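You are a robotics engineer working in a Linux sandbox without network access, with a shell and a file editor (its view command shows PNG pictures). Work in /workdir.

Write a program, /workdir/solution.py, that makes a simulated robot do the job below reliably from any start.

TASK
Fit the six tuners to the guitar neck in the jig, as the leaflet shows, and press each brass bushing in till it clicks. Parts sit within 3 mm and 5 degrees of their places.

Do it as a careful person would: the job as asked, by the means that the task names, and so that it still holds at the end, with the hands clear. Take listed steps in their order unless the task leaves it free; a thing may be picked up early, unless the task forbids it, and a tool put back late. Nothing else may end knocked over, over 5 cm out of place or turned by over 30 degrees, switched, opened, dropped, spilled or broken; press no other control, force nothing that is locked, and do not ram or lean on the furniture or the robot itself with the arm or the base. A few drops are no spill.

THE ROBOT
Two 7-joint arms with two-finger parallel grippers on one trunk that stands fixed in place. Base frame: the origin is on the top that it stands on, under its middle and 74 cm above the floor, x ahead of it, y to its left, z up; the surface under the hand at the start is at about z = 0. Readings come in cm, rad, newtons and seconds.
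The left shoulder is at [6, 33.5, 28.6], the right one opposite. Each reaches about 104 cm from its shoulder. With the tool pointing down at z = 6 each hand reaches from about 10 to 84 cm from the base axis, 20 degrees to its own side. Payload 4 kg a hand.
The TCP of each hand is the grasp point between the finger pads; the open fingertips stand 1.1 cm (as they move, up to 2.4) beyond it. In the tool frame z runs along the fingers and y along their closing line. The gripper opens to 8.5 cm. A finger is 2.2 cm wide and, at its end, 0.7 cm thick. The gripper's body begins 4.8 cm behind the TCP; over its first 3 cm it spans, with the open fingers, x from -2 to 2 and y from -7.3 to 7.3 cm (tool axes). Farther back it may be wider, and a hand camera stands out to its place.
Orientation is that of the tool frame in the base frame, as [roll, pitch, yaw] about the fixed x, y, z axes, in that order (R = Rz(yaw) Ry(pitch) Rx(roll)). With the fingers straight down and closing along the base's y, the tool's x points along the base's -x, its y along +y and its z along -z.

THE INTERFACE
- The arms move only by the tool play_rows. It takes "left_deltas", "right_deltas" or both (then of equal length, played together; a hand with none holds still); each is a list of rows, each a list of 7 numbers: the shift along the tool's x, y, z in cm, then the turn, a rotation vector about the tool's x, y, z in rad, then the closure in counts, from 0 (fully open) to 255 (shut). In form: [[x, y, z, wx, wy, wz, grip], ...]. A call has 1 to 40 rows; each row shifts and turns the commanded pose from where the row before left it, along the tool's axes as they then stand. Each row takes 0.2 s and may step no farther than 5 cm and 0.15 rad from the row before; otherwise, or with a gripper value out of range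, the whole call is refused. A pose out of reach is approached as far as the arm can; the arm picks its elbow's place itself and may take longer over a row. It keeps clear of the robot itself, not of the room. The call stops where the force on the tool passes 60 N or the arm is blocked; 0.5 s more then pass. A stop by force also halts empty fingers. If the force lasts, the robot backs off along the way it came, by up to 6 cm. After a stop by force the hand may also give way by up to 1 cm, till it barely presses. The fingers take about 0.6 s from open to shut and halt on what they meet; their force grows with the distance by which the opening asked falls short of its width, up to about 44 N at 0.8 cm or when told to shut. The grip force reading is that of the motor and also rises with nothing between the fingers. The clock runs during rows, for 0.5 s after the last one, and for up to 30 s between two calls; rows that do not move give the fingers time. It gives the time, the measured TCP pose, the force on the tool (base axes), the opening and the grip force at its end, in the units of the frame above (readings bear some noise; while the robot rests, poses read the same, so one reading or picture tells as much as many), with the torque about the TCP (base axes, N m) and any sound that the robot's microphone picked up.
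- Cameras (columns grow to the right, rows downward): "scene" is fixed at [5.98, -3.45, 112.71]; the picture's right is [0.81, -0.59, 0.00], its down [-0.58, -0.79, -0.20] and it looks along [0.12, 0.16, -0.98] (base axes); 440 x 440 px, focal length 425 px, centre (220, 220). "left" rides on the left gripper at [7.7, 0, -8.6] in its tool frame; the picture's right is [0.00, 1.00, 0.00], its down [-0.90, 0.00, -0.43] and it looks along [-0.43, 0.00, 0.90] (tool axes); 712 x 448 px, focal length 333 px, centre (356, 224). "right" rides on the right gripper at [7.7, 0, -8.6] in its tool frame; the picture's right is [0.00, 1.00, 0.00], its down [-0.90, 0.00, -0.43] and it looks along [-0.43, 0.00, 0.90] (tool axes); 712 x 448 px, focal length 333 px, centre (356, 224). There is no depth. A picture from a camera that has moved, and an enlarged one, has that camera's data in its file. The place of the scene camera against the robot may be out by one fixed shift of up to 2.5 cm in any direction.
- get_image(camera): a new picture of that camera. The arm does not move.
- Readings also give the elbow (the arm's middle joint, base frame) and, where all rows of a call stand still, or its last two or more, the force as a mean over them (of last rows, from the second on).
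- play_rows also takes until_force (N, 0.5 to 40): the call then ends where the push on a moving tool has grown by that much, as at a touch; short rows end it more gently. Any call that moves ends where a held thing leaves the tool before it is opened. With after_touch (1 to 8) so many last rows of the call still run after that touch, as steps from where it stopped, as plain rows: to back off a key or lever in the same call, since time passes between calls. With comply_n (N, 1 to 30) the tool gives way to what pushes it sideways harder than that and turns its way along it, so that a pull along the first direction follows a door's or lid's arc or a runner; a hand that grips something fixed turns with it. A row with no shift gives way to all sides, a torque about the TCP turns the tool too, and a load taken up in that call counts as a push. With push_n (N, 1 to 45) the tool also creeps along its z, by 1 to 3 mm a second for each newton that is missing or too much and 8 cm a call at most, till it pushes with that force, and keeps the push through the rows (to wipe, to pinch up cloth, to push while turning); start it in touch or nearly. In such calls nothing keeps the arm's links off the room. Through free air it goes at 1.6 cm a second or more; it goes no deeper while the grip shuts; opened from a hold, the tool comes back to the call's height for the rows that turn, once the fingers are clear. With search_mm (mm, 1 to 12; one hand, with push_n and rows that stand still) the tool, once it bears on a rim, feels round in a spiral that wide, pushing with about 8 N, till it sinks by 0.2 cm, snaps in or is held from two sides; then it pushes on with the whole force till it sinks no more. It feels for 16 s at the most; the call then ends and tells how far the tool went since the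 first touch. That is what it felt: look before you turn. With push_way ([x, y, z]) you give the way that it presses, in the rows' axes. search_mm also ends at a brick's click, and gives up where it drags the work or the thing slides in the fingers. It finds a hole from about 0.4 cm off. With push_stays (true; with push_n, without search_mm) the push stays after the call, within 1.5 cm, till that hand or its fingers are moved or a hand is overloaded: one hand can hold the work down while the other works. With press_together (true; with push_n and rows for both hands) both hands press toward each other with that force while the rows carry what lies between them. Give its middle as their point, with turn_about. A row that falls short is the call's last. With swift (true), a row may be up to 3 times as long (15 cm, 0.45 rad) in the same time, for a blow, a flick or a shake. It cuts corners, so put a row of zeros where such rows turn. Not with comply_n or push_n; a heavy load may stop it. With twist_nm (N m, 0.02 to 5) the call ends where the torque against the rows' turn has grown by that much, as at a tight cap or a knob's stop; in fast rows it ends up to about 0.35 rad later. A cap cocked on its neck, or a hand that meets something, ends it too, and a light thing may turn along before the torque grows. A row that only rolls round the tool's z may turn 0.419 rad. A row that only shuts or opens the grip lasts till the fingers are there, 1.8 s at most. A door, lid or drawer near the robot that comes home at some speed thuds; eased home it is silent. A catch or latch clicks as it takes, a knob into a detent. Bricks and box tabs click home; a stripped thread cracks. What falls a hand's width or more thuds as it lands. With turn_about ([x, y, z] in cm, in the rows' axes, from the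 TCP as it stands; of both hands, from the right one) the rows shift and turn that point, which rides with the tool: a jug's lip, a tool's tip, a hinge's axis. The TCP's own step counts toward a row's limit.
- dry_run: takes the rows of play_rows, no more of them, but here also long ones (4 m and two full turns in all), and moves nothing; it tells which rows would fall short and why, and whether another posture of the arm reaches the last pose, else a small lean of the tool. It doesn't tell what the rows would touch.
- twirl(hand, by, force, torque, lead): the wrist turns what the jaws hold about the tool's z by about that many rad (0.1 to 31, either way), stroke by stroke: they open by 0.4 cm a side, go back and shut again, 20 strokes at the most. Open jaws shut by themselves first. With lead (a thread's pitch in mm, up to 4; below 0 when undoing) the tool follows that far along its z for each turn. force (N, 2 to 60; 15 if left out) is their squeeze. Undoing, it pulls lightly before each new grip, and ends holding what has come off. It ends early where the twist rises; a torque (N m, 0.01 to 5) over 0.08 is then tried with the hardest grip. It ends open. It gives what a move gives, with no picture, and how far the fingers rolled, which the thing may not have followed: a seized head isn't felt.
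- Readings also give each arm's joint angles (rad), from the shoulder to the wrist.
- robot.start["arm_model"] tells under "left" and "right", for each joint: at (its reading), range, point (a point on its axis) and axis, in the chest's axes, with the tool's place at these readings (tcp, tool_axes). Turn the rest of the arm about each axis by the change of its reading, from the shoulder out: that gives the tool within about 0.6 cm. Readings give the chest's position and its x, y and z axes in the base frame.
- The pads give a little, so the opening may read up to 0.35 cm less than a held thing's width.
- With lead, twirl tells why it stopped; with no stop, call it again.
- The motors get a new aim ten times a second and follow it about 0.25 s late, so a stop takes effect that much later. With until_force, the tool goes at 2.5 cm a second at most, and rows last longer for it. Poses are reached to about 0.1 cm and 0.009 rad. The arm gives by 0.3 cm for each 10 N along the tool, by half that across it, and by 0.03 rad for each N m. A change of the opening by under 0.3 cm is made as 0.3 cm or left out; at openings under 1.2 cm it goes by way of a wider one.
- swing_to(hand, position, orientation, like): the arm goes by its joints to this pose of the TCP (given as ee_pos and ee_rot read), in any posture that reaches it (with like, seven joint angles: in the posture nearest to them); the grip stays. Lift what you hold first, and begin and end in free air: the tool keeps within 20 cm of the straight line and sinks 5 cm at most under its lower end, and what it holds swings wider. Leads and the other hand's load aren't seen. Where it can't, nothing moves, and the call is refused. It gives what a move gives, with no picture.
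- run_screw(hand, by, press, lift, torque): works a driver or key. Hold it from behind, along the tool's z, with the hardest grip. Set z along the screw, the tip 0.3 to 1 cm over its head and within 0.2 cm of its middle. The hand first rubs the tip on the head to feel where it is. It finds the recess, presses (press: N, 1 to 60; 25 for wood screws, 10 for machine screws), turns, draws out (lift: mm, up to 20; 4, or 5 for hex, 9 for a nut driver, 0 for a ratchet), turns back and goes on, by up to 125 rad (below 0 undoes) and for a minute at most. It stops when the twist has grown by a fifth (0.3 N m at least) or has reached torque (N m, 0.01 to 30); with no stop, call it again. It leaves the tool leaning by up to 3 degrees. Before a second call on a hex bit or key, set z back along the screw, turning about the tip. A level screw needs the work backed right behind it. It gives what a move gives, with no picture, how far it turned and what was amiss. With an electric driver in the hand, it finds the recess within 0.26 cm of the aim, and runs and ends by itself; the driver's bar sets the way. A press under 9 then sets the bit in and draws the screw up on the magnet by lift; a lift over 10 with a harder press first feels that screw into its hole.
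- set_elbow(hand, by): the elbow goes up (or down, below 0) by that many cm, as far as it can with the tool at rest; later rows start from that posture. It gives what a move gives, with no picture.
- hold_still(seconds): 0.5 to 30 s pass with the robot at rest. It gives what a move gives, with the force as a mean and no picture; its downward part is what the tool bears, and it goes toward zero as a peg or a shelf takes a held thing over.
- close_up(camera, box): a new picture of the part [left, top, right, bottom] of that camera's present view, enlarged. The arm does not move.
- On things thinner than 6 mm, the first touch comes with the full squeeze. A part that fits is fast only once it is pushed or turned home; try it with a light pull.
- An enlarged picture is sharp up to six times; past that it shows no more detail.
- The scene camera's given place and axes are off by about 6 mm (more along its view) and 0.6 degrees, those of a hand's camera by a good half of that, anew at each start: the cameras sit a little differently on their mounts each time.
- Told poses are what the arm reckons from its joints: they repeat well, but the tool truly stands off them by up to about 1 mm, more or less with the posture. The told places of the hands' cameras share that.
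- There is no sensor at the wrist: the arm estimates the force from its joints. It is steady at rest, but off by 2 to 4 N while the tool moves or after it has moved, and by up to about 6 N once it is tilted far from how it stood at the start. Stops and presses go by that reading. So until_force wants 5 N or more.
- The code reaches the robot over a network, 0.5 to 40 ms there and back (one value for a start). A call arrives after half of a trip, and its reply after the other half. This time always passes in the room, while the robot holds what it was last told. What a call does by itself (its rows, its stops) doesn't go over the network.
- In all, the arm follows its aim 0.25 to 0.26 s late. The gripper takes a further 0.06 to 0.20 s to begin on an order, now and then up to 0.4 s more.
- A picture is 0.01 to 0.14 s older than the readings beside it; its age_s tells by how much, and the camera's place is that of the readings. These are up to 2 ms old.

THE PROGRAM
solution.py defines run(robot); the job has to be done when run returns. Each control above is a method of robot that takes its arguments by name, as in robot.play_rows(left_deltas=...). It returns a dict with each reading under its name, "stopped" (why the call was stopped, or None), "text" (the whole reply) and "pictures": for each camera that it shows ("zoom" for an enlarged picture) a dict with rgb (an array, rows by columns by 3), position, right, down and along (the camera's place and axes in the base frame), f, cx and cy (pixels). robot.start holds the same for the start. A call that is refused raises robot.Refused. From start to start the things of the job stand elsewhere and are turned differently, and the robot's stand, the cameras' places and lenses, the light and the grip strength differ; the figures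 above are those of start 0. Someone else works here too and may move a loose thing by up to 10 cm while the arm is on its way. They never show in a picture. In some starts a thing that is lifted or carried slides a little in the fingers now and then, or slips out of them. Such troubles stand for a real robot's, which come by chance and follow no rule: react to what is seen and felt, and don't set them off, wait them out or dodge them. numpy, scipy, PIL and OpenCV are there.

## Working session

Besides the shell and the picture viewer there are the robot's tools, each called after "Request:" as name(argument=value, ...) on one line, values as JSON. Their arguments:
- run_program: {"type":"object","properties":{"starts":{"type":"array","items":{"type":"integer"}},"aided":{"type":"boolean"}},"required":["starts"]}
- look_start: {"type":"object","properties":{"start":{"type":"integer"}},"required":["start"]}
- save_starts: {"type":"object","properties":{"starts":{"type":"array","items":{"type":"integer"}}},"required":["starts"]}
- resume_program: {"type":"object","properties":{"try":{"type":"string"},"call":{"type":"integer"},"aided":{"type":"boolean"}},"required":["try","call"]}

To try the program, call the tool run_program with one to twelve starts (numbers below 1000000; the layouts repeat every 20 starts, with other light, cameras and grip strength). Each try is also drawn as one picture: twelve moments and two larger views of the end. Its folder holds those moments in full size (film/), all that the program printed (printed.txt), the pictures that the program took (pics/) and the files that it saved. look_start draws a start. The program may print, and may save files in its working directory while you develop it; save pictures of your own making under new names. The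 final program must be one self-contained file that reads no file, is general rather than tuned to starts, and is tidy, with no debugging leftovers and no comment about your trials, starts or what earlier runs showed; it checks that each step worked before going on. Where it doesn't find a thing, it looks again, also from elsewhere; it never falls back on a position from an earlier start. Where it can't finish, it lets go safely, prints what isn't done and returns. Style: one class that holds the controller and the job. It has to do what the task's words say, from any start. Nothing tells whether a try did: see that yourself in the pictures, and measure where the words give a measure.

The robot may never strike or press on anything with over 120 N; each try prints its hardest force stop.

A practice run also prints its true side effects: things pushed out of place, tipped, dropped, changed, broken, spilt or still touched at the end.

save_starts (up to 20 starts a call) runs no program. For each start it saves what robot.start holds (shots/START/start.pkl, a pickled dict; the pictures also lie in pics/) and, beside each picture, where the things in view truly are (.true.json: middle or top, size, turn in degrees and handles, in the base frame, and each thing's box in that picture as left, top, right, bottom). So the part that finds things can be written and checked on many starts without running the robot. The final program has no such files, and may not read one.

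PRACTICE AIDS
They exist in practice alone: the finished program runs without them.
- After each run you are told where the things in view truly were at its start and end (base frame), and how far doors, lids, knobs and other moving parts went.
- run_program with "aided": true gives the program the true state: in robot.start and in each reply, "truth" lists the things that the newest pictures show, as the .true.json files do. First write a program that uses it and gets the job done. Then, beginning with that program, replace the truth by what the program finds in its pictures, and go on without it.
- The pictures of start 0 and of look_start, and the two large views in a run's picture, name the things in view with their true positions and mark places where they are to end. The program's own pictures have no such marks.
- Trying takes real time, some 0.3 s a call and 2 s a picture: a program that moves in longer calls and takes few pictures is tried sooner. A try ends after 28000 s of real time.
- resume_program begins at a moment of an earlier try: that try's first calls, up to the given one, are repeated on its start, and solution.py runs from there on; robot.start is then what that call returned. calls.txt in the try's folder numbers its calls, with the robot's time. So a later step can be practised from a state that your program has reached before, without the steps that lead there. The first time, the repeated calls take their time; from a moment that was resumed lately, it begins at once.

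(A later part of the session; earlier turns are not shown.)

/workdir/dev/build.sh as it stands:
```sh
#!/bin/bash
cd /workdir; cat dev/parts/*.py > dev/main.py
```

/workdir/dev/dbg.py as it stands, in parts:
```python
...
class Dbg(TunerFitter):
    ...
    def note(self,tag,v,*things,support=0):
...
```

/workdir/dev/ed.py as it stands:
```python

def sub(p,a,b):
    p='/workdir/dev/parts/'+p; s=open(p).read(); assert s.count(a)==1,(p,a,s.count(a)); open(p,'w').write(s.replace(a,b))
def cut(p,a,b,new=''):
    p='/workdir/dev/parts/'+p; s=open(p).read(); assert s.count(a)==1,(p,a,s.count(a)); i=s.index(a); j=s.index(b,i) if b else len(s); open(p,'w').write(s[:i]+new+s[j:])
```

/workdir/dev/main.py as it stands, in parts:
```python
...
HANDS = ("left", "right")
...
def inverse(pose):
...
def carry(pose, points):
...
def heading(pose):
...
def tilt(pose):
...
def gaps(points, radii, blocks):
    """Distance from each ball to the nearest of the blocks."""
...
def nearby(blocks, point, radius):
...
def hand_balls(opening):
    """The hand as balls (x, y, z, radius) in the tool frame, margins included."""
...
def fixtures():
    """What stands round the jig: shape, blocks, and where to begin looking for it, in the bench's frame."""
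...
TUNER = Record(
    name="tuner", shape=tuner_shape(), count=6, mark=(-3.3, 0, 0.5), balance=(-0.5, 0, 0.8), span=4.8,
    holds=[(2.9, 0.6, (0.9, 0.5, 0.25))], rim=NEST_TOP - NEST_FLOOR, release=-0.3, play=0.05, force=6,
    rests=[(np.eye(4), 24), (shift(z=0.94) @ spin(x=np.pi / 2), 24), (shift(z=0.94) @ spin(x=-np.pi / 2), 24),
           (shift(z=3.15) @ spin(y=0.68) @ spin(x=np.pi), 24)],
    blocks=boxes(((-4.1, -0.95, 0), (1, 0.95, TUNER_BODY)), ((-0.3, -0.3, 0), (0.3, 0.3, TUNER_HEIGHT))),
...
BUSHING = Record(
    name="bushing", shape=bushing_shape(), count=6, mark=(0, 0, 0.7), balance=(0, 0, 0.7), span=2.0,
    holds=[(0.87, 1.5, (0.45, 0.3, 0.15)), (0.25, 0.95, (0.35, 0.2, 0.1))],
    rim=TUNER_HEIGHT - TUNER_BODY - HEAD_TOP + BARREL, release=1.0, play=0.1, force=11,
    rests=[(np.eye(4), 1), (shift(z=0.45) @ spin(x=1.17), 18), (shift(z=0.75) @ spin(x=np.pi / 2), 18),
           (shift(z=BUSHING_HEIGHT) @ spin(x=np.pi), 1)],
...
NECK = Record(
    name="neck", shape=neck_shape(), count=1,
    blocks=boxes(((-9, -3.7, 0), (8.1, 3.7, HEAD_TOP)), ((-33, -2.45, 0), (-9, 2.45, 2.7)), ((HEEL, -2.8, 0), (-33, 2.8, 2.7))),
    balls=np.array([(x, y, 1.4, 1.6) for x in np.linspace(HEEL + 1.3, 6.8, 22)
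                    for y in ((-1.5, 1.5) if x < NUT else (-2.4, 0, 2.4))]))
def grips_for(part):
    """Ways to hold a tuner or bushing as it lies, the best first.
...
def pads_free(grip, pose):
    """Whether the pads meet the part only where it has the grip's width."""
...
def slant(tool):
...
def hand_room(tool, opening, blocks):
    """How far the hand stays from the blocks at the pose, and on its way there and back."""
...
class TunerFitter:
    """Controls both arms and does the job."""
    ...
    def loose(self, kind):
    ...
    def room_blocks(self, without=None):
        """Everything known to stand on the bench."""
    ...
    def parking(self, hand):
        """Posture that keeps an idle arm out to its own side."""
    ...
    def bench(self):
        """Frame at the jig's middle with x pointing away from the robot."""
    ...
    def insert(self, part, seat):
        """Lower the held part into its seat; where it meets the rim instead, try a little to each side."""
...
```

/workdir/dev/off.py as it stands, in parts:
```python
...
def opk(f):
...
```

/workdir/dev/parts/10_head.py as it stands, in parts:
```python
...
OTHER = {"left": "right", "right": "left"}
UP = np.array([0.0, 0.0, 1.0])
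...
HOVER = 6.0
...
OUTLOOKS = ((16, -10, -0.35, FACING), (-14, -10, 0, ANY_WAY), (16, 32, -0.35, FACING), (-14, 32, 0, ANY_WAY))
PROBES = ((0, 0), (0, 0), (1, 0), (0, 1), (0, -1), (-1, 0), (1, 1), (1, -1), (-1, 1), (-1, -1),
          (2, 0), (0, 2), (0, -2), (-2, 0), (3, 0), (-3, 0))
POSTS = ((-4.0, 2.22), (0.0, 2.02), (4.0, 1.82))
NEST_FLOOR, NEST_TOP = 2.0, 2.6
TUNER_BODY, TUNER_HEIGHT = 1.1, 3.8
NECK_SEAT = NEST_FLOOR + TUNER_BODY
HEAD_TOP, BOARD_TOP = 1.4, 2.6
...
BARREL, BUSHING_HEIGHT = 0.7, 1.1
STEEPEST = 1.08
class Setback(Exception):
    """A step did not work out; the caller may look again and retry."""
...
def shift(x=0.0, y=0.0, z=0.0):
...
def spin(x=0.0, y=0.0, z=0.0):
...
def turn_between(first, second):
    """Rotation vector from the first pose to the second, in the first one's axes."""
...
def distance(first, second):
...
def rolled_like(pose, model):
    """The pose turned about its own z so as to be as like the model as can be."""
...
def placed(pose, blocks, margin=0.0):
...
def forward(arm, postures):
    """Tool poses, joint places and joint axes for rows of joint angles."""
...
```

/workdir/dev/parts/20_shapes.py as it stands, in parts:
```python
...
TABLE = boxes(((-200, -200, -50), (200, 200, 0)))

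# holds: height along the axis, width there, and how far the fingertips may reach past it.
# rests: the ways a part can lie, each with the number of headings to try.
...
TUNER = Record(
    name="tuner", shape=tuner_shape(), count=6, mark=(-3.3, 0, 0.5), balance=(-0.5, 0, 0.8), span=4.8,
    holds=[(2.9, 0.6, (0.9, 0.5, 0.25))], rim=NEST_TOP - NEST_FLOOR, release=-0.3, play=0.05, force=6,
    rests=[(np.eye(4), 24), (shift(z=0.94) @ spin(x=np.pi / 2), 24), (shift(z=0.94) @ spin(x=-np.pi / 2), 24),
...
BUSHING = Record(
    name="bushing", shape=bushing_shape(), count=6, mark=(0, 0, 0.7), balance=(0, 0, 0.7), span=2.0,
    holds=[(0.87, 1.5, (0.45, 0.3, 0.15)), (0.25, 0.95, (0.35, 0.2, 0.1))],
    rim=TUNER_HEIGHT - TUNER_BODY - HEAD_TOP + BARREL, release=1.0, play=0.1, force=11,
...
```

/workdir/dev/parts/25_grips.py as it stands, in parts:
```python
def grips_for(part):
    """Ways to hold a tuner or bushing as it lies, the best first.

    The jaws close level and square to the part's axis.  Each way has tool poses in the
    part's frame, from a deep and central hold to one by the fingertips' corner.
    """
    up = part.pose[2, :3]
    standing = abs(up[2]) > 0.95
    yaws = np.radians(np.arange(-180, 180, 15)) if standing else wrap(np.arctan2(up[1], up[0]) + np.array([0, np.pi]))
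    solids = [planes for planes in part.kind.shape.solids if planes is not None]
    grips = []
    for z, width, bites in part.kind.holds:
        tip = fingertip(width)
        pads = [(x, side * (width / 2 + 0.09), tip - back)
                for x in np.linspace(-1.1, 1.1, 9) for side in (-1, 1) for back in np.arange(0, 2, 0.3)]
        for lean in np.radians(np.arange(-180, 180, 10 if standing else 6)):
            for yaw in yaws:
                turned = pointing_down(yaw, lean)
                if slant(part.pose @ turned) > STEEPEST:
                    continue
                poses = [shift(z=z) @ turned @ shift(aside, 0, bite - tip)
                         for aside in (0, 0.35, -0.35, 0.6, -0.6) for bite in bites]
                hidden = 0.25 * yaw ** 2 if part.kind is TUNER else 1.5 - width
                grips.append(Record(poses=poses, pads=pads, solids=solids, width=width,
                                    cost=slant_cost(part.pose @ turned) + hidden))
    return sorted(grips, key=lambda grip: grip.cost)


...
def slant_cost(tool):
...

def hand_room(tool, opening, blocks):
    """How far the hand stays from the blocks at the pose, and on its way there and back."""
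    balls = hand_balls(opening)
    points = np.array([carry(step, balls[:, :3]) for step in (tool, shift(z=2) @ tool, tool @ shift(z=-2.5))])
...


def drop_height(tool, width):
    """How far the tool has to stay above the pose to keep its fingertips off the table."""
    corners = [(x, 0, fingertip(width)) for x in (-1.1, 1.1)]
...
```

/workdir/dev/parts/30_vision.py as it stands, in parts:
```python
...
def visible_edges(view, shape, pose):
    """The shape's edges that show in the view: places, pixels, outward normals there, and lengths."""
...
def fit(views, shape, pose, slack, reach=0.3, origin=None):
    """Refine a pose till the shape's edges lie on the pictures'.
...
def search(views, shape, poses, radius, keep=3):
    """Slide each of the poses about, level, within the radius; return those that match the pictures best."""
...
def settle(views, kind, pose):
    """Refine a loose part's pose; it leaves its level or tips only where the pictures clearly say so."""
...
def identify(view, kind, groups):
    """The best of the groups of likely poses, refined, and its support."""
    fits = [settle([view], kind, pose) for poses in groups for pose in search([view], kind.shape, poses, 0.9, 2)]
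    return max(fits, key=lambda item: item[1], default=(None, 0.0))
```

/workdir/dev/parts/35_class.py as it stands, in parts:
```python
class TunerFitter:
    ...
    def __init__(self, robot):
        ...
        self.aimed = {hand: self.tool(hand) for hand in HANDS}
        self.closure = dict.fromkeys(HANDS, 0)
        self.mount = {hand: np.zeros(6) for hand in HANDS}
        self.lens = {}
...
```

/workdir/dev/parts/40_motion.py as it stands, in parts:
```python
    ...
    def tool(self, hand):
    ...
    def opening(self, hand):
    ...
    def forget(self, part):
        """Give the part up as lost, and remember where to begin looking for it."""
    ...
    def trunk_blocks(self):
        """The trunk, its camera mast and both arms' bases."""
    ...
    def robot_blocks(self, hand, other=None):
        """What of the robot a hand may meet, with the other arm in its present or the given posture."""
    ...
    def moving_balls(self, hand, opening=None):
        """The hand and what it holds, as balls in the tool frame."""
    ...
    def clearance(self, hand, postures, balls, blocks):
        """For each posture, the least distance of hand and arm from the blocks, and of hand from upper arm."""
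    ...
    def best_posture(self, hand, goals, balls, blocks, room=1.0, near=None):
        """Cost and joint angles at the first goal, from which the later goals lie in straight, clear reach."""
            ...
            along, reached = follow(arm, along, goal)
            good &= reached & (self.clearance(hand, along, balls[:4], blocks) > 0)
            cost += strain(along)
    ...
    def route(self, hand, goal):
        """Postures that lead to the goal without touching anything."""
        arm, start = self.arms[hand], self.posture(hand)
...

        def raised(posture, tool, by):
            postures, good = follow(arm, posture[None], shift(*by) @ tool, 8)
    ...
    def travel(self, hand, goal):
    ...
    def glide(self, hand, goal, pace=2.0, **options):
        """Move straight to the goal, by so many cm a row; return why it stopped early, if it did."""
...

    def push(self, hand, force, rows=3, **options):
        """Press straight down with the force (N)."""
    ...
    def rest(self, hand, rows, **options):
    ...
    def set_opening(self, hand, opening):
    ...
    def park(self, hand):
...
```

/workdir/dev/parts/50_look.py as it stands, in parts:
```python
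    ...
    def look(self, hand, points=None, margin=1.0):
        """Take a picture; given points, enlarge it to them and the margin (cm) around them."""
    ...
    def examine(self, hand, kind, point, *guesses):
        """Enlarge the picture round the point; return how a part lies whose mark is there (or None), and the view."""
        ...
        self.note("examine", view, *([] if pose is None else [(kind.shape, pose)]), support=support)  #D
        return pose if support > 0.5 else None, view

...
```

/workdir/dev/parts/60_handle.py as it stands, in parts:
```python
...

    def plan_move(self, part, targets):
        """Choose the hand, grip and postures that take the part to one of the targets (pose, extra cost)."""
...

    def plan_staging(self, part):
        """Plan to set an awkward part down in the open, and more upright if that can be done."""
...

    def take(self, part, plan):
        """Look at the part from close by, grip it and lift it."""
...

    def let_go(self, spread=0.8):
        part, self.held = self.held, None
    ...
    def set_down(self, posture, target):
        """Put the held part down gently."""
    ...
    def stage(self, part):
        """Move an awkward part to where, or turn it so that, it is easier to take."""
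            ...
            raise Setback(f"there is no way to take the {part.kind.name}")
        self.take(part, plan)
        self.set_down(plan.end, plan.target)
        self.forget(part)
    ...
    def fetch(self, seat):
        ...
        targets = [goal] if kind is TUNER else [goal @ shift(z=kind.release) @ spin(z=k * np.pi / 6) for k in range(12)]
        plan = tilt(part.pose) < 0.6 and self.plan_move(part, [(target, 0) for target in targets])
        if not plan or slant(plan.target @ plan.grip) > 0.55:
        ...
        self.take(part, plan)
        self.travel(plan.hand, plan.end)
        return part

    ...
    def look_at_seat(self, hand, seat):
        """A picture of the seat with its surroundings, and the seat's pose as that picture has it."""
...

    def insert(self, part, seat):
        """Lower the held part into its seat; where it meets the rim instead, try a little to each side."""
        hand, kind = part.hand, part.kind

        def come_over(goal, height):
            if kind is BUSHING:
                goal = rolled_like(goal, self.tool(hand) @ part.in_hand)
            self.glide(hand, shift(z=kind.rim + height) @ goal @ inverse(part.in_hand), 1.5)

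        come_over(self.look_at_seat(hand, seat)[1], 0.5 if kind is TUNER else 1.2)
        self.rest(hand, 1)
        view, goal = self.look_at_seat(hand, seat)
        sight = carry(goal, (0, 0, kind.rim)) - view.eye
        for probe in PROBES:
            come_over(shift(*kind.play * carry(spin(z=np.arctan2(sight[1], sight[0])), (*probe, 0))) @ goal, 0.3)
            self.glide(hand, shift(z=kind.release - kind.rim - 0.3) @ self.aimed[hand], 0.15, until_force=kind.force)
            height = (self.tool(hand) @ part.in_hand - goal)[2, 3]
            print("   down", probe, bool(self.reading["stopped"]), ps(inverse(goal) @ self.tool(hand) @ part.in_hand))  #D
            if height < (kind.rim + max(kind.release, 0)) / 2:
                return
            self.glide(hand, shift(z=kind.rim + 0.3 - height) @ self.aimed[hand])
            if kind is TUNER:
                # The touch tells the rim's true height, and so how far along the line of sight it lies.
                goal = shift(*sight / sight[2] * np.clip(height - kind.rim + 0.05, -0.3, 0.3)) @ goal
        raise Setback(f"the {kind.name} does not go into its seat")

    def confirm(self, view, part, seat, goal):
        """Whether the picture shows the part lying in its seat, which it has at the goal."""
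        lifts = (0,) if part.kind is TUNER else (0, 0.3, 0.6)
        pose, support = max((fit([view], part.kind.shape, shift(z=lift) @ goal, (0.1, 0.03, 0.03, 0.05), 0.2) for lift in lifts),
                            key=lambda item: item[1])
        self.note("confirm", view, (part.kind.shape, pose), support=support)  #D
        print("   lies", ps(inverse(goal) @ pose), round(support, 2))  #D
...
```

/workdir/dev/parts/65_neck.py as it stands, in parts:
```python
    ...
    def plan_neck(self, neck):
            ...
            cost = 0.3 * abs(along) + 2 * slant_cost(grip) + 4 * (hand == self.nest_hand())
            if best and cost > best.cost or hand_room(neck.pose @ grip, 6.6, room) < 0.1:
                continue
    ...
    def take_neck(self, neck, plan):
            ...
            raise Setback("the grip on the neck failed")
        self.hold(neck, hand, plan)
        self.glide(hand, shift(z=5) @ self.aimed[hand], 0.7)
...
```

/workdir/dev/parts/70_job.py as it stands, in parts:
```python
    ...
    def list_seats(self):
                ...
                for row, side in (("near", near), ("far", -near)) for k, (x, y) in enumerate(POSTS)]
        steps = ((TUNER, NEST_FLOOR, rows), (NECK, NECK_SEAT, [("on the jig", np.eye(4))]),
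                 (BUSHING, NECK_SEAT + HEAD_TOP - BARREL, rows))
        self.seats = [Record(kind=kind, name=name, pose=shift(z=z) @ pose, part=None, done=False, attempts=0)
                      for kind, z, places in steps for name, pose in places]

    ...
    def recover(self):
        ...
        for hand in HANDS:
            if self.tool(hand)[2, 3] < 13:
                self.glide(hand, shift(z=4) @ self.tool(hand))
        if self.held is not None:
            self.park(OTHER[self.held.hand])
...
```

View /tmp/s.png

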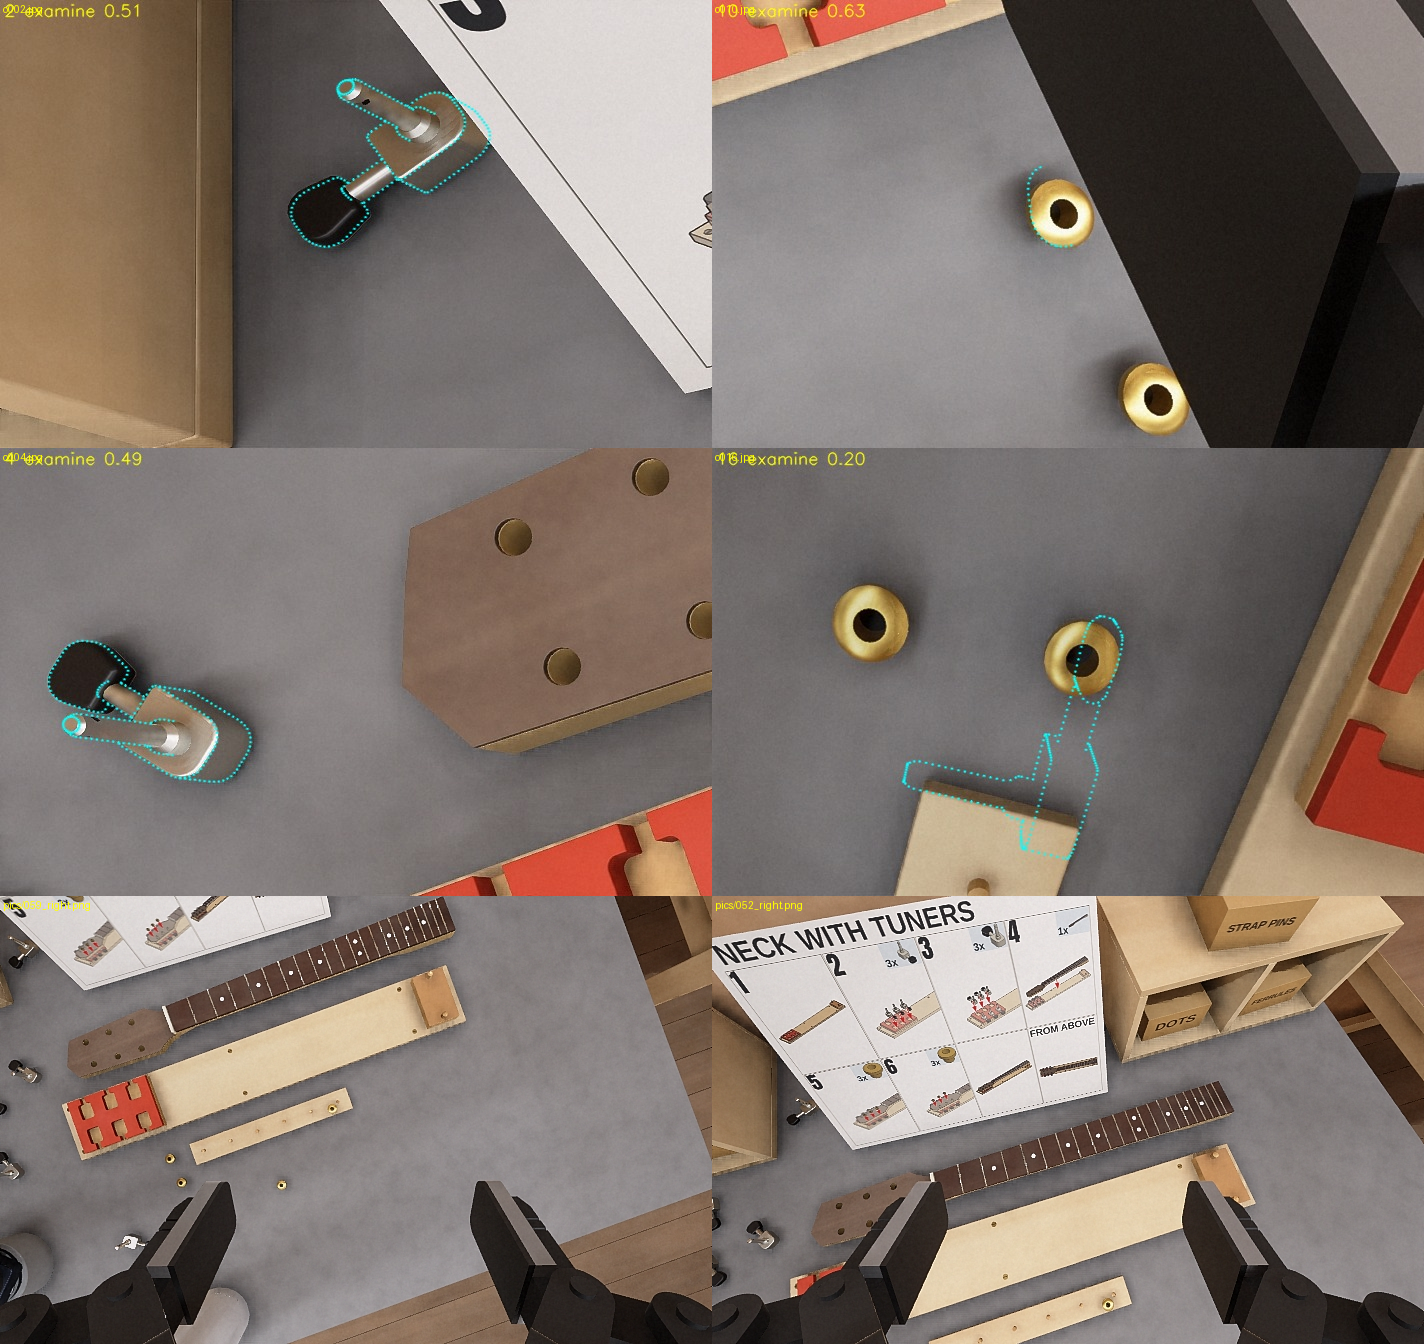

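```bash
cd /workdir/dev; cat > st.py <<'E'
import sys,pickle,time,glob
sys.path.insert(0,'/workdir/dev')
import main
from main import *
np.set_printoptions(precision=2,suppress=True,linewidth=170)
def ps(T): return '%s y%.1f t%.1f'%(T[:3,3].round(2),np.degrees(heading(T)),np.degrees(tilt(T)))
main.ps=ps
def load(f,start=0):
    j=TunerFitter.__new__(TunerFitter); vars(j).update(pickle.load(open(f,'rb'))); j.robot=None
    for p in j.parts+j.seats: p.kind={k.name:k for k in (TUNER,BUSHING,NECK)}[p.kind.name]
    for a,b in zip(j.fixtures,fixtures()): a.blocks=b.blocks
    j.reading=dict(pickle.load(open(f'/workdir/shots/{start%20}/start.pkl','rb')))
    for h in HANDS: j.reading[h+'_joint angles']=j.parking(h)
    return j
E
cat > t1.py <<'E'
from st import *
j=load('../runs/030_start5/t0488.state',5)
part=j.loose(TUNER)[0]; B=inverse(j.bench()); print(ps(B@part.pose))
room=j.room_blocks(without=part); close=nearby(room,part.pose[:3,3],35)
res=[]
for g in grips_for(part):
    for pose in g.poses[:3]+g.poses[9:]:
        if pads_free(g,pose):
            T=part.pose@pose; b=hand_balls(1.3)
            raw=gaps(carry(T,b[:,:3]),b[:,3],close[1:])
            res.append((hand_room(T,1.3,close),raw.min(),b[raw.argmin()],np.degrees(slant(T)),(B@T)[:3,2],(B@T)[:3,0]))
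res.sort(key=lambda r:-r[0])
for r in res[:24:3]: print(*r)
E
python t1.py; python - <<'E'
import json,glob
for s in range(20):
    d=json.load(open(sorted(glob.glob(f'/workdir/shots/{s}/pics/*scene.true.json'))[0]))
    d=d if isinstance(d,list) else d['things']
    if s in(0,5): print([ (t['name'],t['centre'],t['size']) for t in d if t['name'] not in('tuner','brass bushing')])
E
```

```text
[30.8  29.96  0.  ] y-63.2 t0.2
-0.5225306367105687 -0.022530636710568652 [ 0.   -5.4  -6.96  1.7 ] 0.19278727439975035 [ 0. -0. -1.] [-0.75 -0.67 -0.  ]
-0.6013787972919167 -0.09961984624018272 [ 0.    5.4  -6.96  1.7 ] 0.19278727439975035 [ 0. -0. -1.] [-0.75 -0.67 -0.  ]
-0.7639203069181386 -0.2639203069181386 [  5.8  -3.  -15.1   2.7] 10.071413183400884 [ 0.1   0.14 -0.98] [-0.54 -0.82 -0.17]
-0.8263500215911599 -0.21926794877527045 [ 0.   -5.4  -6.96  1.7 ] 10.115139336805319 [ 0.13  0.12 -0.98] [-0.73 -0.66 -0.18]
-1.0004806383457334 -0.4987216872939959 [ 0.    5.4  -6.96  1.7 ] 0.19278727439975035 [ 0. -0. -1.] [-0.75 -0.67 -0.  ]
-1.0161722667486162 -0.5161722667486162 [  0.    0.  -12.    4.6] 10.071413183400884 [ 0.1   0.14 -0.98] [-0.54 -0.82 -0.17]
-1.0537851700280911 -0.5537851700280911 [  5.8  -3.  -15.1   2.7] 0.19278727439975035 [ 0. -0. -1.] [-0.55 -0.84 -0.  ]
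-1.1899885203748326 -0.6899885203748326 [  5.8  -3.  -15.1   2.7] 0.19278727439975035 [ 0. -0. -1.] [-0.55 -0.84 -0.  ]
[('fretted guitar neck', [44.2, -10.2, 1.4], [65.6, 7.4, 2.8]), ('fret wire carton', [65.2, 60.0, 4.2], [11.0, 14.0, 6.0]), ('nut blanks carton', [65.2, 42.0, 4.2], [11.0, 14.0, 6.0]), ('leaflet', [66.2, -0.3, 13.3], [42.0, 19.3, 26.5])]
[('fretted guitar neck', [56.5, -16.2, 1.4], [65.6, 7.4, 2.8]), ('leaflet', [65.9, 0.3, 13.3], [42.0, 19.3, 26.5]), ('nut blanks carton', [37.6, 33.4, 4.2], [11.0, 14.0, 6.0])]
```

```bash
cd /workdir; cp -r dev/parts dev/parts_old2; python - <<'E'
import sys; sys.path.insert(0,'dev')
from ed import *
# ---- constants
cut('10_head.py','PROBES =','\nPOSTS =','''PROBES = ((0, 0, 0), (0, 0, 0), (1, 0, 0), (-1, 0, 0), (0, 1, 0), (0, -1, 0), (0, 0, 1), (0, 0, -1), (2, 0, 0),
          (-2, 0, 0), (1, 1, 0), (1, -1, 0), (-1, 1, 0), (-1, -1, 0), (0, 2, 0), (0, -2, 0), (3, 0, 0), (-3, 0, 0))
''')
sub('20_shapes.py','balance=(-0.5, 0, 0.8), span=4.8,','balance=(-0.5, 0, 0.8), span=4.8,\n    outline=18.0, doubt=0.43,')
sub('20_shapes.py','balance=(0, 0, 0.7), span=2.0,','balance=(0, 0, 0.7), span=2.0,\n    outline=4.5, doubt=0.5,')
sub('20_shapes.py','release=-0.3, play=0.05','release=-0.3, play=0.07')
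sub('20_shapes.py','# holds: height','# outline, doubt: how much of its edges must be in sight, and the share of them that must show.\n# holds: height')
# ---- grips
cut('25_grips.py','def hand_room','def drop_height','''def way_in(tool, opening, blocks):
    """What it costs to bring the hand to the pose along its axis, and how far back it is in the clear.

    The cost grows as the hand's body uses up its margins, and is infinite where the hand does not fit.
    """
    balls = hand_balls(opening)
    backs = np.r_[0, 0, 2.5, np.arange(HOVER, 22, 3)]
    points = carry(tool, balls[:, :3]) - backs[:, None, None] * tool[:3, 2]
    points[1] += 1.5 * UP
    room = gaps(points, balls[:, 3], blocks)
    free = np.flatnonzero((room.min(1) > 1.1) & (backs >= HOVER))
    if not len(free):
        return np.inf, HOVER
    room = room[:free[0]].min(0)
    fingers, body = room[balls[:, 2] > -2.2].min(), room[balls[:, 2] <= -2.2].min()
    if fingers < 0.06 or body < -1:
        return np.inf, HOVER
    return max(0, 0.7 - body) + 20 * max(0, 0.2 - body) + 0.2 * (backs[free[0]] - HOVER), backs[free[0]]


''')
sub('25_grips.py','''grips.append(Record(poses=poses, pads=pads, solids=solids, width=width,
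                                    cost=slant_cost(part.pose @ turned) + hidden))''','''grips.append(Record(poses=poses, pads=pads, solids=solids, width=width,
                                    cost=slant_cost(part.pose @ turned) + hidden))''')
sub('25_grips.py','hidden = 0.25 * yaw ** 2 if part.kind is TUNER else 1.5 - width','hidden = 0.4 * min(yaw ** 2, 3) if part.kind is TUNER else 1.5 - width')
# ---- vision
sub('30_vision.py','''    fits = [settle([view], kind, pose) for poses in groups for pose in search([view], kind.shape, poses, 0.9, 2)]
''','''    fits = [settle([view], kind, pose) for poses in groups for pose in search([view], kind.shape, poses, 0.9, 2)]
    fits = [(pose, support * min(1, visible_edges(view, kind.shape, pose).lengths.sum() / kind.outline))
            for pose, support in fits]
''')
sub('50_look.py','return pose if support > 0.5 else None, view','return pose if support > kind.doubt else None, view')
# ---- motion
sub('35_class.py','''        self.closure = dict''','''        self.way_out = dict.fromkeys(HANDS)
        self.closure = dict''')
sub('40_motion.py','self.clearance(hand, along, balls[:4], blocks) > 0','self.clearance(hand, along, balls[4:6], blocks) > 0')
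cut('40_motion.py','''        """Postures that lead to the goal without''','''        def raised''','''        """Postures that lead to the goal without touching anything, and above the height of stray parts."""
        arm, start, balls = self.arms[hand], self.posture(hand), self.moving_balls(hand)
        hazards = [(blocks, self.clearance(hand, np.array([start, goal]), balls, blocks))
                   for blocks in (placed(shift(z=3), TABLE), self.room_blocks() + self.robot_blocks(hand))]

        def clear(first, second):
            count = int(np.abs(second - first) @ (40, 40, 30, 30, 18, 18, 3 + np.abs(balls[:, 0]).max() / 3)) + 3
            postures = np.linspace(first, second, count)
            from_ends = np.linalg.norm(forward(arm, postures)[0][:, None, :3, 3] - tools[:, :3, 3], axis=2)
            return all((self.clearance(hand, postures, balls, blocks)
                        > np.minimum(1.2, (at_ends - 0.15 + 0.1 * from_ends).min(1))).all() for blocks, at_ends in hazards)

''')
sub('40_motion.py','''    def push(self, hand''','''    def come_out(self, hand):
        """Lift the hand off the work, and if it has gone in between things, take it back the same way."""
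        if self.way_out[hand] is not None:
            self.glide(hand, shift(z=1.5) @ self.aimed[hand])
            self.glide(hand, self.way_out[hand])
            self.way_out[hand] = None
        elif self.tool(hand)[2, 3] < 13:
            self.glide(hand, shift(z=4.5) @ self.aimed[hand])

    def push(self, hand''')
# ---- handling
cut('60_handle.py','    def plan_move','    def plan_staging','''    def plan_move(self, part, targets, limit=np.inf):
        """Choose the hand, grip and postures that take the part to one of the targets (pose, extra cost).

        The limit is on the cost of the grip alone: on how slanted, shallow, hidden and hemmed in it is.
        """
        room = self.room_blocks(without=part)
        blocks = {hand: room + self.robot_blocks(hand, self.parking(OTHER[hand])) for hand in HANDS}
        room += self.trunk_blocks()
        close = nearby(room, part.pose[:3, 3], 45)
        solved = {}

        def posture(hand, *goals):
            key = hand, (np.round(goals, 2) + 0.0).tobytes()
            if key not in solved:
                solved[key] = self.best_posture(hand, goals, hand_balls(2.0), blocks[hand], 0.8)
            return solved[key]

        def takes_for(grip):
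            for k, pose in enumerate(pose for pose in grip.poses if pads_free(grip, pose)):
                for play, extra in ((1.6, 0), (0.7, 0.25)):
                    tight, back = way_in(part.pose @ pose, grip.width + play, close)
                    cost = grip.cost + 0.06 * k + extra + tight
                    if cost < limit:
                        yield Record(cost=cost, grip=pose, width=grip.width, opening=grip.width + play, back=back, tight=tight)

        best = None
        for grip in grips_for(part):
            if grip.cost > (limit if best is None else min(limit, best.cost - 0.3)):
                break
            takes = list(takes_for(grip))
            for target, extra in targets if takes else ():
                take = min(takes, key=lambda take: take.cost + 3 * drop_height(target @ take.grip, grip.width))
                drop = drop_height(target @ take.grip, grip.width)
                first, last = part.pose @ take.grip, shift(z=drop) @ target @ take.grip
                cost = take.cost + extra + 3 * drop + slant_cost(last)
                if (best and cost + 0.3 > best.cost or drop > 1 or slant(last) > STEEPEST
                        or way_in(last, grip.width + 0.6, room)[0] > 0.5):
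                    continue
                for hand in HANDS:
                    start = posture(hand, first @ shift(z=-take.back), first)
                    end = start and posture(hand, shift(z=HOVER) @ last, last)
                    total = end and cost + start[0] + end[0] + 0.15 * np.abs(end[1] - start[1]).max()
                    if end and (not best or total < best.cost):
                        best = Record(**{**vars(take), "cost": total}, hand=hand, target=target, start=start[1], end=end[1])
        return best

''')
cut('60_handle.py','    def take(self, part, plan):','    def let_go','''    def take(self, part, plan, home):
        """Look at the part from close by, grip it and lift it."""
        hand, kind, planned = plan.hand, part.kind, part.pose
        print("plan", kind.name, ps(part.pose), hand, round(plan.cost, 2), ps(plan.grip @ spin(y=np.pi)), "tight", round(plan.tight, 2), plan.back, "t", round(self.reading["t"]))  #D
        self.park(OTHER[hand])
        self.set_opening(hand, plan.opening)
        self.travel(hand, plan.start)
        self.way_out[hand] = shift(z=0.5) @ self.aimed[hand]
        if plan.back > HOVER and self.glide(hand, planned @ plan.grip @ shift(z=-HOVER), 1.0, until_force=8):
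            raise Setback(f"the hand does not get in to the {kind.name}")
        pose, far = self.examine(hand, kind, carry(planned, kind.mark), planned)
        if pose is None:
            self.forget(part)
            raise Setback(f"the {kind.name} is not where it was")
        part.pose = rolled_like(pose, planned) if kind is BUSHING else pose
        if (distance(part.pose, planned) > 1.5 or np.linalg.norm(turn_between(planned, part.pose)) > 0.3
                or way_in(part.pose @ plan.grip, plan.opening, self.room_blocks(without=part))[0] > plan.tight + 2):
            raise Setback(f"the {kind.name} lies otherwise than was thought")
        stopped = self.glide(hand, part.pose @ plan.grip @ shift(z=-2.5), 1.0, until_force=8)
        self.rest(hand, 1)
        near = self.look(hand, carry(part.pose, kind.shape.edges[:, :3]), 0.8)
        part.pose, support = settle([far, near], kind, part.pose)
        self.note("near", near, (kind.shape, part.pose), support=support)  #D
        if stopped or support < 0.35 or self.glide(hand, part.pose @ plan.grip, 1.0, until_force=8):
            raise Setback(f"the fingers do not get round the {kind.name}")
        self.set_opening(hand, 0)
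        print("  grip", self.opening(hand), ps(inverse(part.pose @ plan.grip) @ self.tool(hand)))  #D
        if not plan.width - 0.3 < self.opening(hand) < plan.width + 0.2:
            self.set_opening(hand, plan.opening)
            raise Setback(f"the grip on the {kind.name} failed")
        self.hold(part, hand, home or (plan.start, part.pose))
        self.come_out(hand)

    def hold(self, part, hand, home):
        """Note that the hand has the part, and where it can be put down if need be: a posture and a pose."""
        part.hand, part.width, part.in_hand = hand, self.opening(hand), inverse(self.tool(hand)) @ part.pose
        part.home, self.held = home, part

''')
sub('60_handle.py','''        self.take(part, plan)
        self.set_down(plan.end, plan.target)''','''        self.take(part, plan, home=(plan.end, plan.target))
        self.set_down(*part.home)''')
cut('60_handle.py','''        plan = tilt(part.pose) < 0.6 and self.plan_move''','''        self.travel(plan.hand, plan.end)
        return part''','''        plan = tilt(part.pose) < 0.6 and self.plan_move(part, [(target, 0) for target in targets], 0.6 + 0.07 * seat.attempts)
        if not plan:
            return self.stage(part)
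        self.take(part, plan, home=None)
''')
cut('60_handle.py','''    def insert(self''','''    def confirm''','''    def insert(self, part, seat):
        """Lower the held part into its seat; where it meets the rim instead, try a little to each side."""
        hand, kind = part.hand, part.kind

        def come_over(goal, height):
            if kind is BUSHING:
                goal = rolled_like(goal, self.tool(hand) @ part.in_hand)
            self.glide(hand, shift(z=kind.rim + height) @ goal @ inverse(part.in_hand), 1.5)

        goal, lag = self.look_at_seat(hand, seat)[1], np.zeros(2)
        for probes in (PROBES[:6], PROBES):
            come_over(goal, 0.5 if kind is TUNER else 1.2)
            self.rest(hand, 1)
            view, goal = self.look_at_seat(hand, seat)
            sight = carry(goal, (0, 0, kind.rim)) - view.eye
            for along, across, turn in probes:
                aside = kind.play * carry(spin(z=np.arctan2(sight[1], sight[0])), (along, across, 0))
                come_over(shift(*aside[:2] - lag) @ goal @ spin(z=0.04 * turn), 0.35)
                bottom = shift(z=kind.release - kind.rim - 0.35) @ self.aimed[hand]
                self.glide(hand, bottom, 0.15, until_force=kind.force)
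                height = (self.tool(hand) @ part.in_hand - goal)[2, 3]
                print("   down", (along, across, turn), bool(self.reading["stopped"]), ps(inverse(goal) @ self.tool(hand) @ part.in_hand))  #D
                if height < (kind.rim + max(kind.release, 0)) / 2:
                    return
                lag = (lag + (self.tool(hand) - bottom)[:2, 3]) / 2 if lag.any() else (self.tool(hand) - bottom)[:2, 3]
                self.glide(hand, shift(z=kind.rim + 0.35 - height) @ self.aimed[hand])
                if abs(height - kind.rim + 0.05) > 0.13:
                    # The touch tells the rim's true height, and so how far along the line of sight it lies.
                    goal = shift(*sight / sight[2] * np.clip(height - kind.rim + 0.05, -0.3, 0.3)) @ goal
        raise Setback(f"the {kind.name} does not go into its seat")

''')
sub('65_neck.py','hand_room(neck.pose @ grip, 6.6, room) < 0.1','way_in(neck.pose @ grip, 6.6, room)[0] > 0.5')
sub('65_neck.py','self.hold(neck, hand, plan)','self.hold(neck, hand, (plan.start, neck.pose))')
sub('70_job.py','''            if self.tool(hand)[2, 3] < 13:
                self.glide(hand, shift(z=4) @ self.tool(hand))
''','''            self.come_out(hand)
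''')
sub('70_job.py','''        steps = ((TUNER, NEST_FLOOR, rows), (NECK, NECK_SEAT, [("on the jig", np.eye(4))]),
                 (BUSHING, NECK_SEAT + HEAD_TOP - BARREL, rows))
        self.seats = [Record(kind=kind, name=name, pose=shift(z=z) @ pose, part=None, done=False, attempts=0)
                      for kind, z, places in steps for name, pose in places]''','''        steps = ((TUNER, shift(POCKET_MIDDLE, 0, NEST_FLOOR), rows), (NECK, shift(z=NECK_SEAT), [("on the jig", np.eye(4))]),
                 (BUSHING, shift(z=NECK_SEAT + HEAD_TOP - BARREL), rows))
        self.seats = [Record(kind=kind, name=name, pose=pose @ offset, part=None, done=False, attempts=0)
                      for kind, offset, places in steps for name, pose in places]''')
sub('10_head.py','NEST_FLOOR, NEST_TOP = 2.0, 2.6','NEST_FLOOR, NEST_TOP, POCKET_MIDDLE = 2.0, 2.6, -0.025')
E
sh dev/build.sh; cd dev; cat > t1.py <<'E'
from st import *
j=load('../runs/030_start5/t0488.state',5)
part=j.loose(TUNER)[0]; B=inverse(j.bench()); print(ps(B@part.pose))
t=time.time(); print(j.plan_move(part,[(j.jig@j.seats[5].pose,0)],.7),time.time()-t)
p=j.plan_staging(part); print(p,time.time()-t); print(ps(B@part.pose@p.grip))
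from off import opk
for f in ('030_start5/o002','030_start5/o010','030_start0/o051','030_start0/o049','030_start5/o005','027_start2/o102'):
    v,(P,)=opk(f'../runs/{f}.pk'); print(f,[round(visible_edges(v,k.shape,P).lengths.sum(),1) for k in (TUNER,BUSHING)])
E
python t1.py
```

```text
[30.8  29.96  0.  ] y-63.2 t0.2
None 1.940603256225586
namespace(cost=np.float64(6.755600855726543), grip=array([[ 0.26, -0.97, -0.  ,  0.09],
       [-0.97, -0.26,  0.  , -0.34],
       [-0.  ,  0.  , -1.  ,  4.8 ],
       [ 0.  ,  0.  ,  0.  ,  1.  ]]), width=0.6, opening=1.2999999999999998, back=np.float64(15.0), tight=np.float64(3.7975804266759066), hand='right', target=array([[ 0.  , -1.  ,  0.  , 15.04],
       [ 1.  ,  0.  ,  0.  ,  9.3 ],
       [ 0.  ,  0.  ,  1.  ,  0.  ],
       [ 0.  ,  0.  ,  0.  ,  1.  ]]), start=array([ 0.9 ,  1.02, -0.02,  0.56,  0.02,  1.57, -2.54]), end=array([ 1.33,  0.55, -0.03,  1.84,  0.02,  0.76, -1.11])) 11.8223876953125
[30.53 29.73  4.8 ] y-138.2 t179.8
030_start5/o002 [np.float64(27.1), np.float64(8.5)]
030_start5/o010 [np.float64(2.8), np.float64(0.0)]
030_start0/o051 [np.float64(19.8), np.float64(7.1)]
030_start0/o049 [np.float64(22.8), np.float64(6.7)]
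030_start5/o005 [np.float64(25.8), np.float64(7.9)]
027_start2/o102 [np.float64(17.2), np.float64(6.7)]
```

```bash
cd /workdir; sed -i 's/outline=18.0/outline=15.0/' dev/parts/20_shapes.py; sh dev/build.sh
cat > dev/sumlog.py <<'E'
import sys,re,glob
for r in sys.argv[1:]:
  for d in sorted(glob.glob('/workdir/runs/'+r+'*')):
    L=open(d+'/log.txt').read().split('\n'); out=[]; 
    for l in L:
        if l.startswith('plan'):
            m=re.search(r'tight (\S+) (\S+)',l); out.append(' '+l.split()[1][0].upper()+('!' if m and float(m[1])>.5 else ''))
        elif l.startswith('   down'): out.append('.')
        elif l.startswith('  set down'): out.append('s')
        elif l.startswith('   push'): out.append('p')
        elif l.startswith('Setback'): out.append('<'+('slip' if 'slipped' in l else 'X')+'>')
    print(d.split('/')[-1],''.join(out))
E
```

```text
(no output)
```

Request:
run_program(starts=[0,5,11,16])

```text
start 0: the program ran to its end; ended at 1393 s after 772 calls; force stops 0; side effects: none; picture: runs/031_start0/film.png
truly, at the start (base frame, cm): fretted guitar neck middle [44.2, -10.2, 1.4], turned -92.0 degrees; tuner middle [47.7, 37.3, 1.9], turned -159.0 degrees; tuner middle [26.2, 37.3, 1.9], turned 131.0 degrees; tuner middle [38.1, 39.3, 1.9], turned 45.0 degrees; tuner middle [58.3, 26.9, 1.9], turned -90.0 degrees; tuner middle [38.9, 31.6, 1.9], turned 60.0 degrees; tuner middle [42.8, 51.0, 1.9], turned 9.0 degrees; brass bushing middle [53.4, 22.9, 0.6], turned 84.0 degrees; brass bushing middle [26.1, -20.3, 0.6], turned 69.0 degrees; brass bushing middle [26.0, -12.1, 0.7], turned 88.0 degrees; fret wire carton middle [65.2, 60.0, 4.2], turned -88.0 degrees; nut blanks carton middle [65.2, 42.0, 4.2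], turned -93.0 degrees; leaflet middle [66.2, -0.3, 13.3], turned -91.0 degrees
truly, at the end (base frame, cm): fretted guitar neck middle [32.3, -3.6, 4.5], turned -90.0 degrees; tuner middle [36.0, 17.0, 3.9], turned 91.0 degrees; tuner middle [28.6, 21.0, 3.9], turned -91.0 degrees; tuner middle [28.8, 25.0, 3.9], turned -91.0 degrees; tuner middle [35.8, 21.0, 3.9], turned 91.0 degrees; tuner middle [28.4, 17.0, 3.9], turned -90.0 degrees; tuner middle [35.6, 25.0, 3.9], turned 90.0 degrees; brass bushing middle [12.2, 5.9, 0.6], turned 143.0 degrees
Setback: the bushing lies otherwise than was thought.
Setback: the bushing slipped out of the fingers.
Setback: the grip on the bushing failed.
Setback: the bushing is not where it was.
Not done: bushing (far row, place 3)

start 5: the program ran to its end; ended at 577 s after 282 calls; force stops 0; side effects: none; picture: runs/031_start5/film.png
truly, at the start (base frame, cm): fretted guitar neck middle [56.5, -16.2, 1.4], turned -44.0 degrees; tuner middle [27.2, 21.7, 1.9], turned -33.0 degrees; tuner middle [13.7, 8.7, 1.9], turned 158.0 degrees; tuner middle [45.8, 21.1, 1.9], turned -109.0 degrees; tuner middle [11.3, -16.1, 1.9], turned 8.0 degrees; tuner middle [28.7, 12.8, 1.9], turned 173.0 degrees; tuner middle [21.8, 15.6, 1.9], turned -10.0 degrees; brass bushing middle [14.3, -22.4, 0.6], turned 38.0 degrees; brass bushing middle [29.7, -33.0, 0.6], turned 44.0 degrees; brass bushing middle [25.9, -14.9, 0.6], turned 19.0 degrees; brass bushing middle [19.6, -28.4, 0.6], turned 115.0 degrees; brass bushing middle [44.3, -35.3, 1.4], turned -140.0 degrees; brass bushing middle [23.2, -18.2, 0.6], turned 135.0 degrees; leaflet middle [65.9, 0.3, 13.3], turned -48.0 degrees; nut blanks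 carton middle [37.6, 33.4, 4.2], turned -48.0 degrees
truly, at the end (base frame, cm): fretted guitar neck middle [56.5, -16.2, 1.4], turned -44.0 degrees; tuner middle [34.7, -4.9, 3.9], turned 135.0 degrees; tuner middle [23.9, -4.4, 3.9], turned -45.0 degrees; tuner middle [31.7, -2.3, 3.9], turned 135.0 degrees; tuner middle [29.3, -10.3, 3.9], turned -45.0 degrees; tuner middle [26.6, -7.3, 3.9], turned -45.0 degrees; tuner middle [22.8, 19.4, 2.6], turned -14.0 degrees; brass bushing middle [14.3, -22.4, 0.6], turned 38.0 degrees; brass bushing middle [29.7, -33.0, 0.6], turned 44.0 degrees; brass bushing middle [25.9, -14.9, 0.6], turned 19.0 degrees; brass bushing middle [19.6, -28.4, 0.6], turned 115.0 degrees; brass bushing middle [44.3, -35.3, 1.4], turned -140.0 degrees; brass bushing middle [23.2, -18.2, 0.6], turned 135.0 degrees; fret wire carton middle [24.9, 46.1, 4.2], turned -43.0 degrees
Setback: the tuner slipped out of the fingers.
Setback: there is no way to take the tuner.
Setback: there is no way to take the tuner.
Setback: there is no way to take the tuner.
Setback: there is no way to take the tuner.
Setback: there is no way to take the tuner.
Setback: there is no way to take the tuner.
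Setback: there is no way to take the tuner.
Setback: there is no way to take the tuner.
Setback: there is no way to take the tuner.
Setback: there is no way to take the tuner.
Setback: there is no way to take the tuner.
Setback: there is no way to take the tuner.
Setback: there is no way to take the tuner.
Setback: there is no way to take the tuner.
Setback: there is no way to take the tuner.
Setback: there is no way to take the tuner.
Setback: there is no way to take the tuner.
Setback: there is no way to take the tuner.
Setback: there is no way to take the tuner.
Setback: there is no way to take the tuner.
Not done: tuner (far row, place 3), neck (on the jig), bushing (near row, place 1), bushing (near row, place 2), bushing (near row, place 3), bushing (far row, place 1), bushing (far row, place 2), bushing (far row, place 3)

start 11: the program ran to its end; ended at 980 s after 584 calls; force stops 0; side effects: none; picture: runs/031_start11/film.png
truly, at the start (base frame, cm): fretted guitar neck middle [34.1, -26.1, 1.4], turned -90.0 degrees; tuner middle [7.2, 15.6, 1.9], turned 72.0 degrees; tuner middle [12.2, -2.5, 1.9], turned -39.0 degrees; tuner middle [35.7, 13.1, 1.9], turned -101.0 degrees; tuner middle [39.0, 28.2, 1.9], turned 117.0 degrees; tuner middle [18.4, 18.9, 1.9], turned 169.0 degrees; tuner middle [25.4, 16.3, 1.9], turned -49.0 degrees; brass bushing middle [41.5, -18.0, 0.6], turned -34.0 degrees; brass bushing middle [16.3, -42.5, 0.6], turned -97.0 degrees; brass bushing middle [14.3, -6.3, 0.6], turned -157.0 degrees; brass bushing middle [16.4, -19.6, 0.6], turned 10.0 degrees; brass bushing middle [15.4, -24.3, 0.6], turned 29.0 degrees; brass bushing middle [3.6, -16.7, 0.6], turned -51.0 degrees; strap pins carton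 middle [55.2, -63.0, 21.0], turned -98.0 degrees; dots carton middle [55.2, -56.0, 4.2], turned -90.0 degrees; leaflet middle [55.6, -17.0, 13.3], turned -90.0 degrees
truly, at the end (base frame, cm): fretted guitar neck middle [22.2, -23.6, 4.5], turned -90.0 degrees; tuner middle [25.8, 1.0, 3.9], turned 90.0 degrees; tuner middle [18.4, -3.0, 3.9], turned -91.0 degrees; tuner middle [26.0, -3.0, 3.9], turned 90.0 degrees; tuner middle [25.7, 5.0, 3.9], turned 90.0 degrees; tuner middle [18.7, 1.0, 3.9], turned -90.0 degrees; tuner middle [18.9, 5.0, 3.9], turned -90.0 degrees; brass bushing middle [24.3, 1.0, 4.4], turned -53.0 degrees; brass bushing middle [24.1, 5.0, 4.4], turned -117.0 degrees; brass bushing middle [24.5, -3.0, 4.4], turned -65.0 degrees; brass bushing middle [20.0, -3.0, 4.4], turned 9.0 degrees; brass bushing middle [20.4, 5.0, 4.4], turned -7.0 degrees; brass bushing middle [20.2, 1.0, 4.4], turned -53.0 degrees
Setback: the tuner slipped out of the fingers.
Setback: the bushing slipped out of the fingers.
Setback: the bushing slipped out of the fingers.
The job is done.

start 16: the program ran to its end; ended at 703 s after 453 calls; force stops 0; side effects: none; picture: runs/031_start16/film.png
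truly, at the start (base frame, cm): fretted guitar neck middle [52.0, 0.9, 1.4], turned 91.0 degrees; tuner middle [39.3, 42.7, 1.9], turned 117.0 degrees; tuner middle [17.6, 34.4, 1.9], turned 126.0 degrees; tuner middle [20.4, 27.5, 1.9], turned -66.0 degrees; tuner middle [42.6, 48.9, 1.9], turned 175.0 degrees; tuner middle [51.2, 50.9, 1.9], turned 102.0 degrees; tuner middle [53.0, 43.1, 1.9], turned -81.0 degrees; brass bushing middle [28.2, 42.0, 0.6], turned 114.0 degrees; brass bushing middle [20.5, 18.7, 0.6], turned 0.0 degrees; brass bushing middle [21.2, 10.5, 0.6], turned 125.0 degrees; brass bushing middle [30.1, 1.0, 0.6], turned -126.0 degrees; brass bushing middle [44.4, 1.2, 0.6], turned 123.0 degrees; brass bushing middle [28.7, -12.9, 0.6], turned 84.0 degrees; nut blanks carton middle [70.2, 47.0, 4.2], turned -93.0 degrees; leaflet middle [69.1, 13.5, 13.3], turned -92.0 degrees; strap pins carton middle [70.2, -38.0, 21.0], turned -98.0 degrees
truly, at the end (base frame, cm): fretted guitar neck middle [37.3, 1.5, 4.5], turned -90.0 degrees; tuner middle [33.7, 26.0, 3.9], turned -89.0 degrees; tuner middle [41.0, 22.1, 3.9], turned 90.0 degrees; tuner middle [33.4, 22.0, 3.9], turned -89.0 degrees; tuner middle [33.9, 30.1, 3.9], turned -90.0 degrees; tuner middle [40.7, 30.0, 3.9], turned 90.0 degrees; tuner middle [40.9, 26.0, 3.9], turned 90.0 degrees; brass bushing middle [35.2, 26.1, 4.4], turned 128.0 degrees; brass bushing middle [35.0, 22.1, 4.4], turned -6.0 degrees; brass bushing middle [35.4, 30.1, 4.4], turned -149.0 degrees; brass bushing middle [39.3, 26.1, 4.4], turned -126.0 degrees; brass bushing middle [39.5, 22.1, 4.4], turned 81.0 degrees; brass bushing middle [39.1, 30.1, 4.4], turned 118.0 degrees
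The job is done.
```

```bash
cd /workdir; python dev/sumlog.py 031
```

```text
031_start0  T.... T. T. T. Ts T.. T. N. B....p B.p B<X> B..p B.p B..p B<slip> B<X> B<X> Bs Bs Bs Bs Bs Bs Bs Bs Bs Bs Bs Bs Bs Bs Bs
031_start11  T.. T. T... T<slip> T. T. T. N. B.p B.p B.p B<slip> B<slip> Bs Bs Bs B.p Bs B.pp Bs B.p
031_start16  T.. T.. T. T. T... T. N. B..pp B.p B..p B.pp B.p B.p
031_start5  T. T. T.... T<slip> T. T!s T.<X><X><X><X><X><X><X><X><X><X><X><X><X><X><X><X><X><X><X><X>
```

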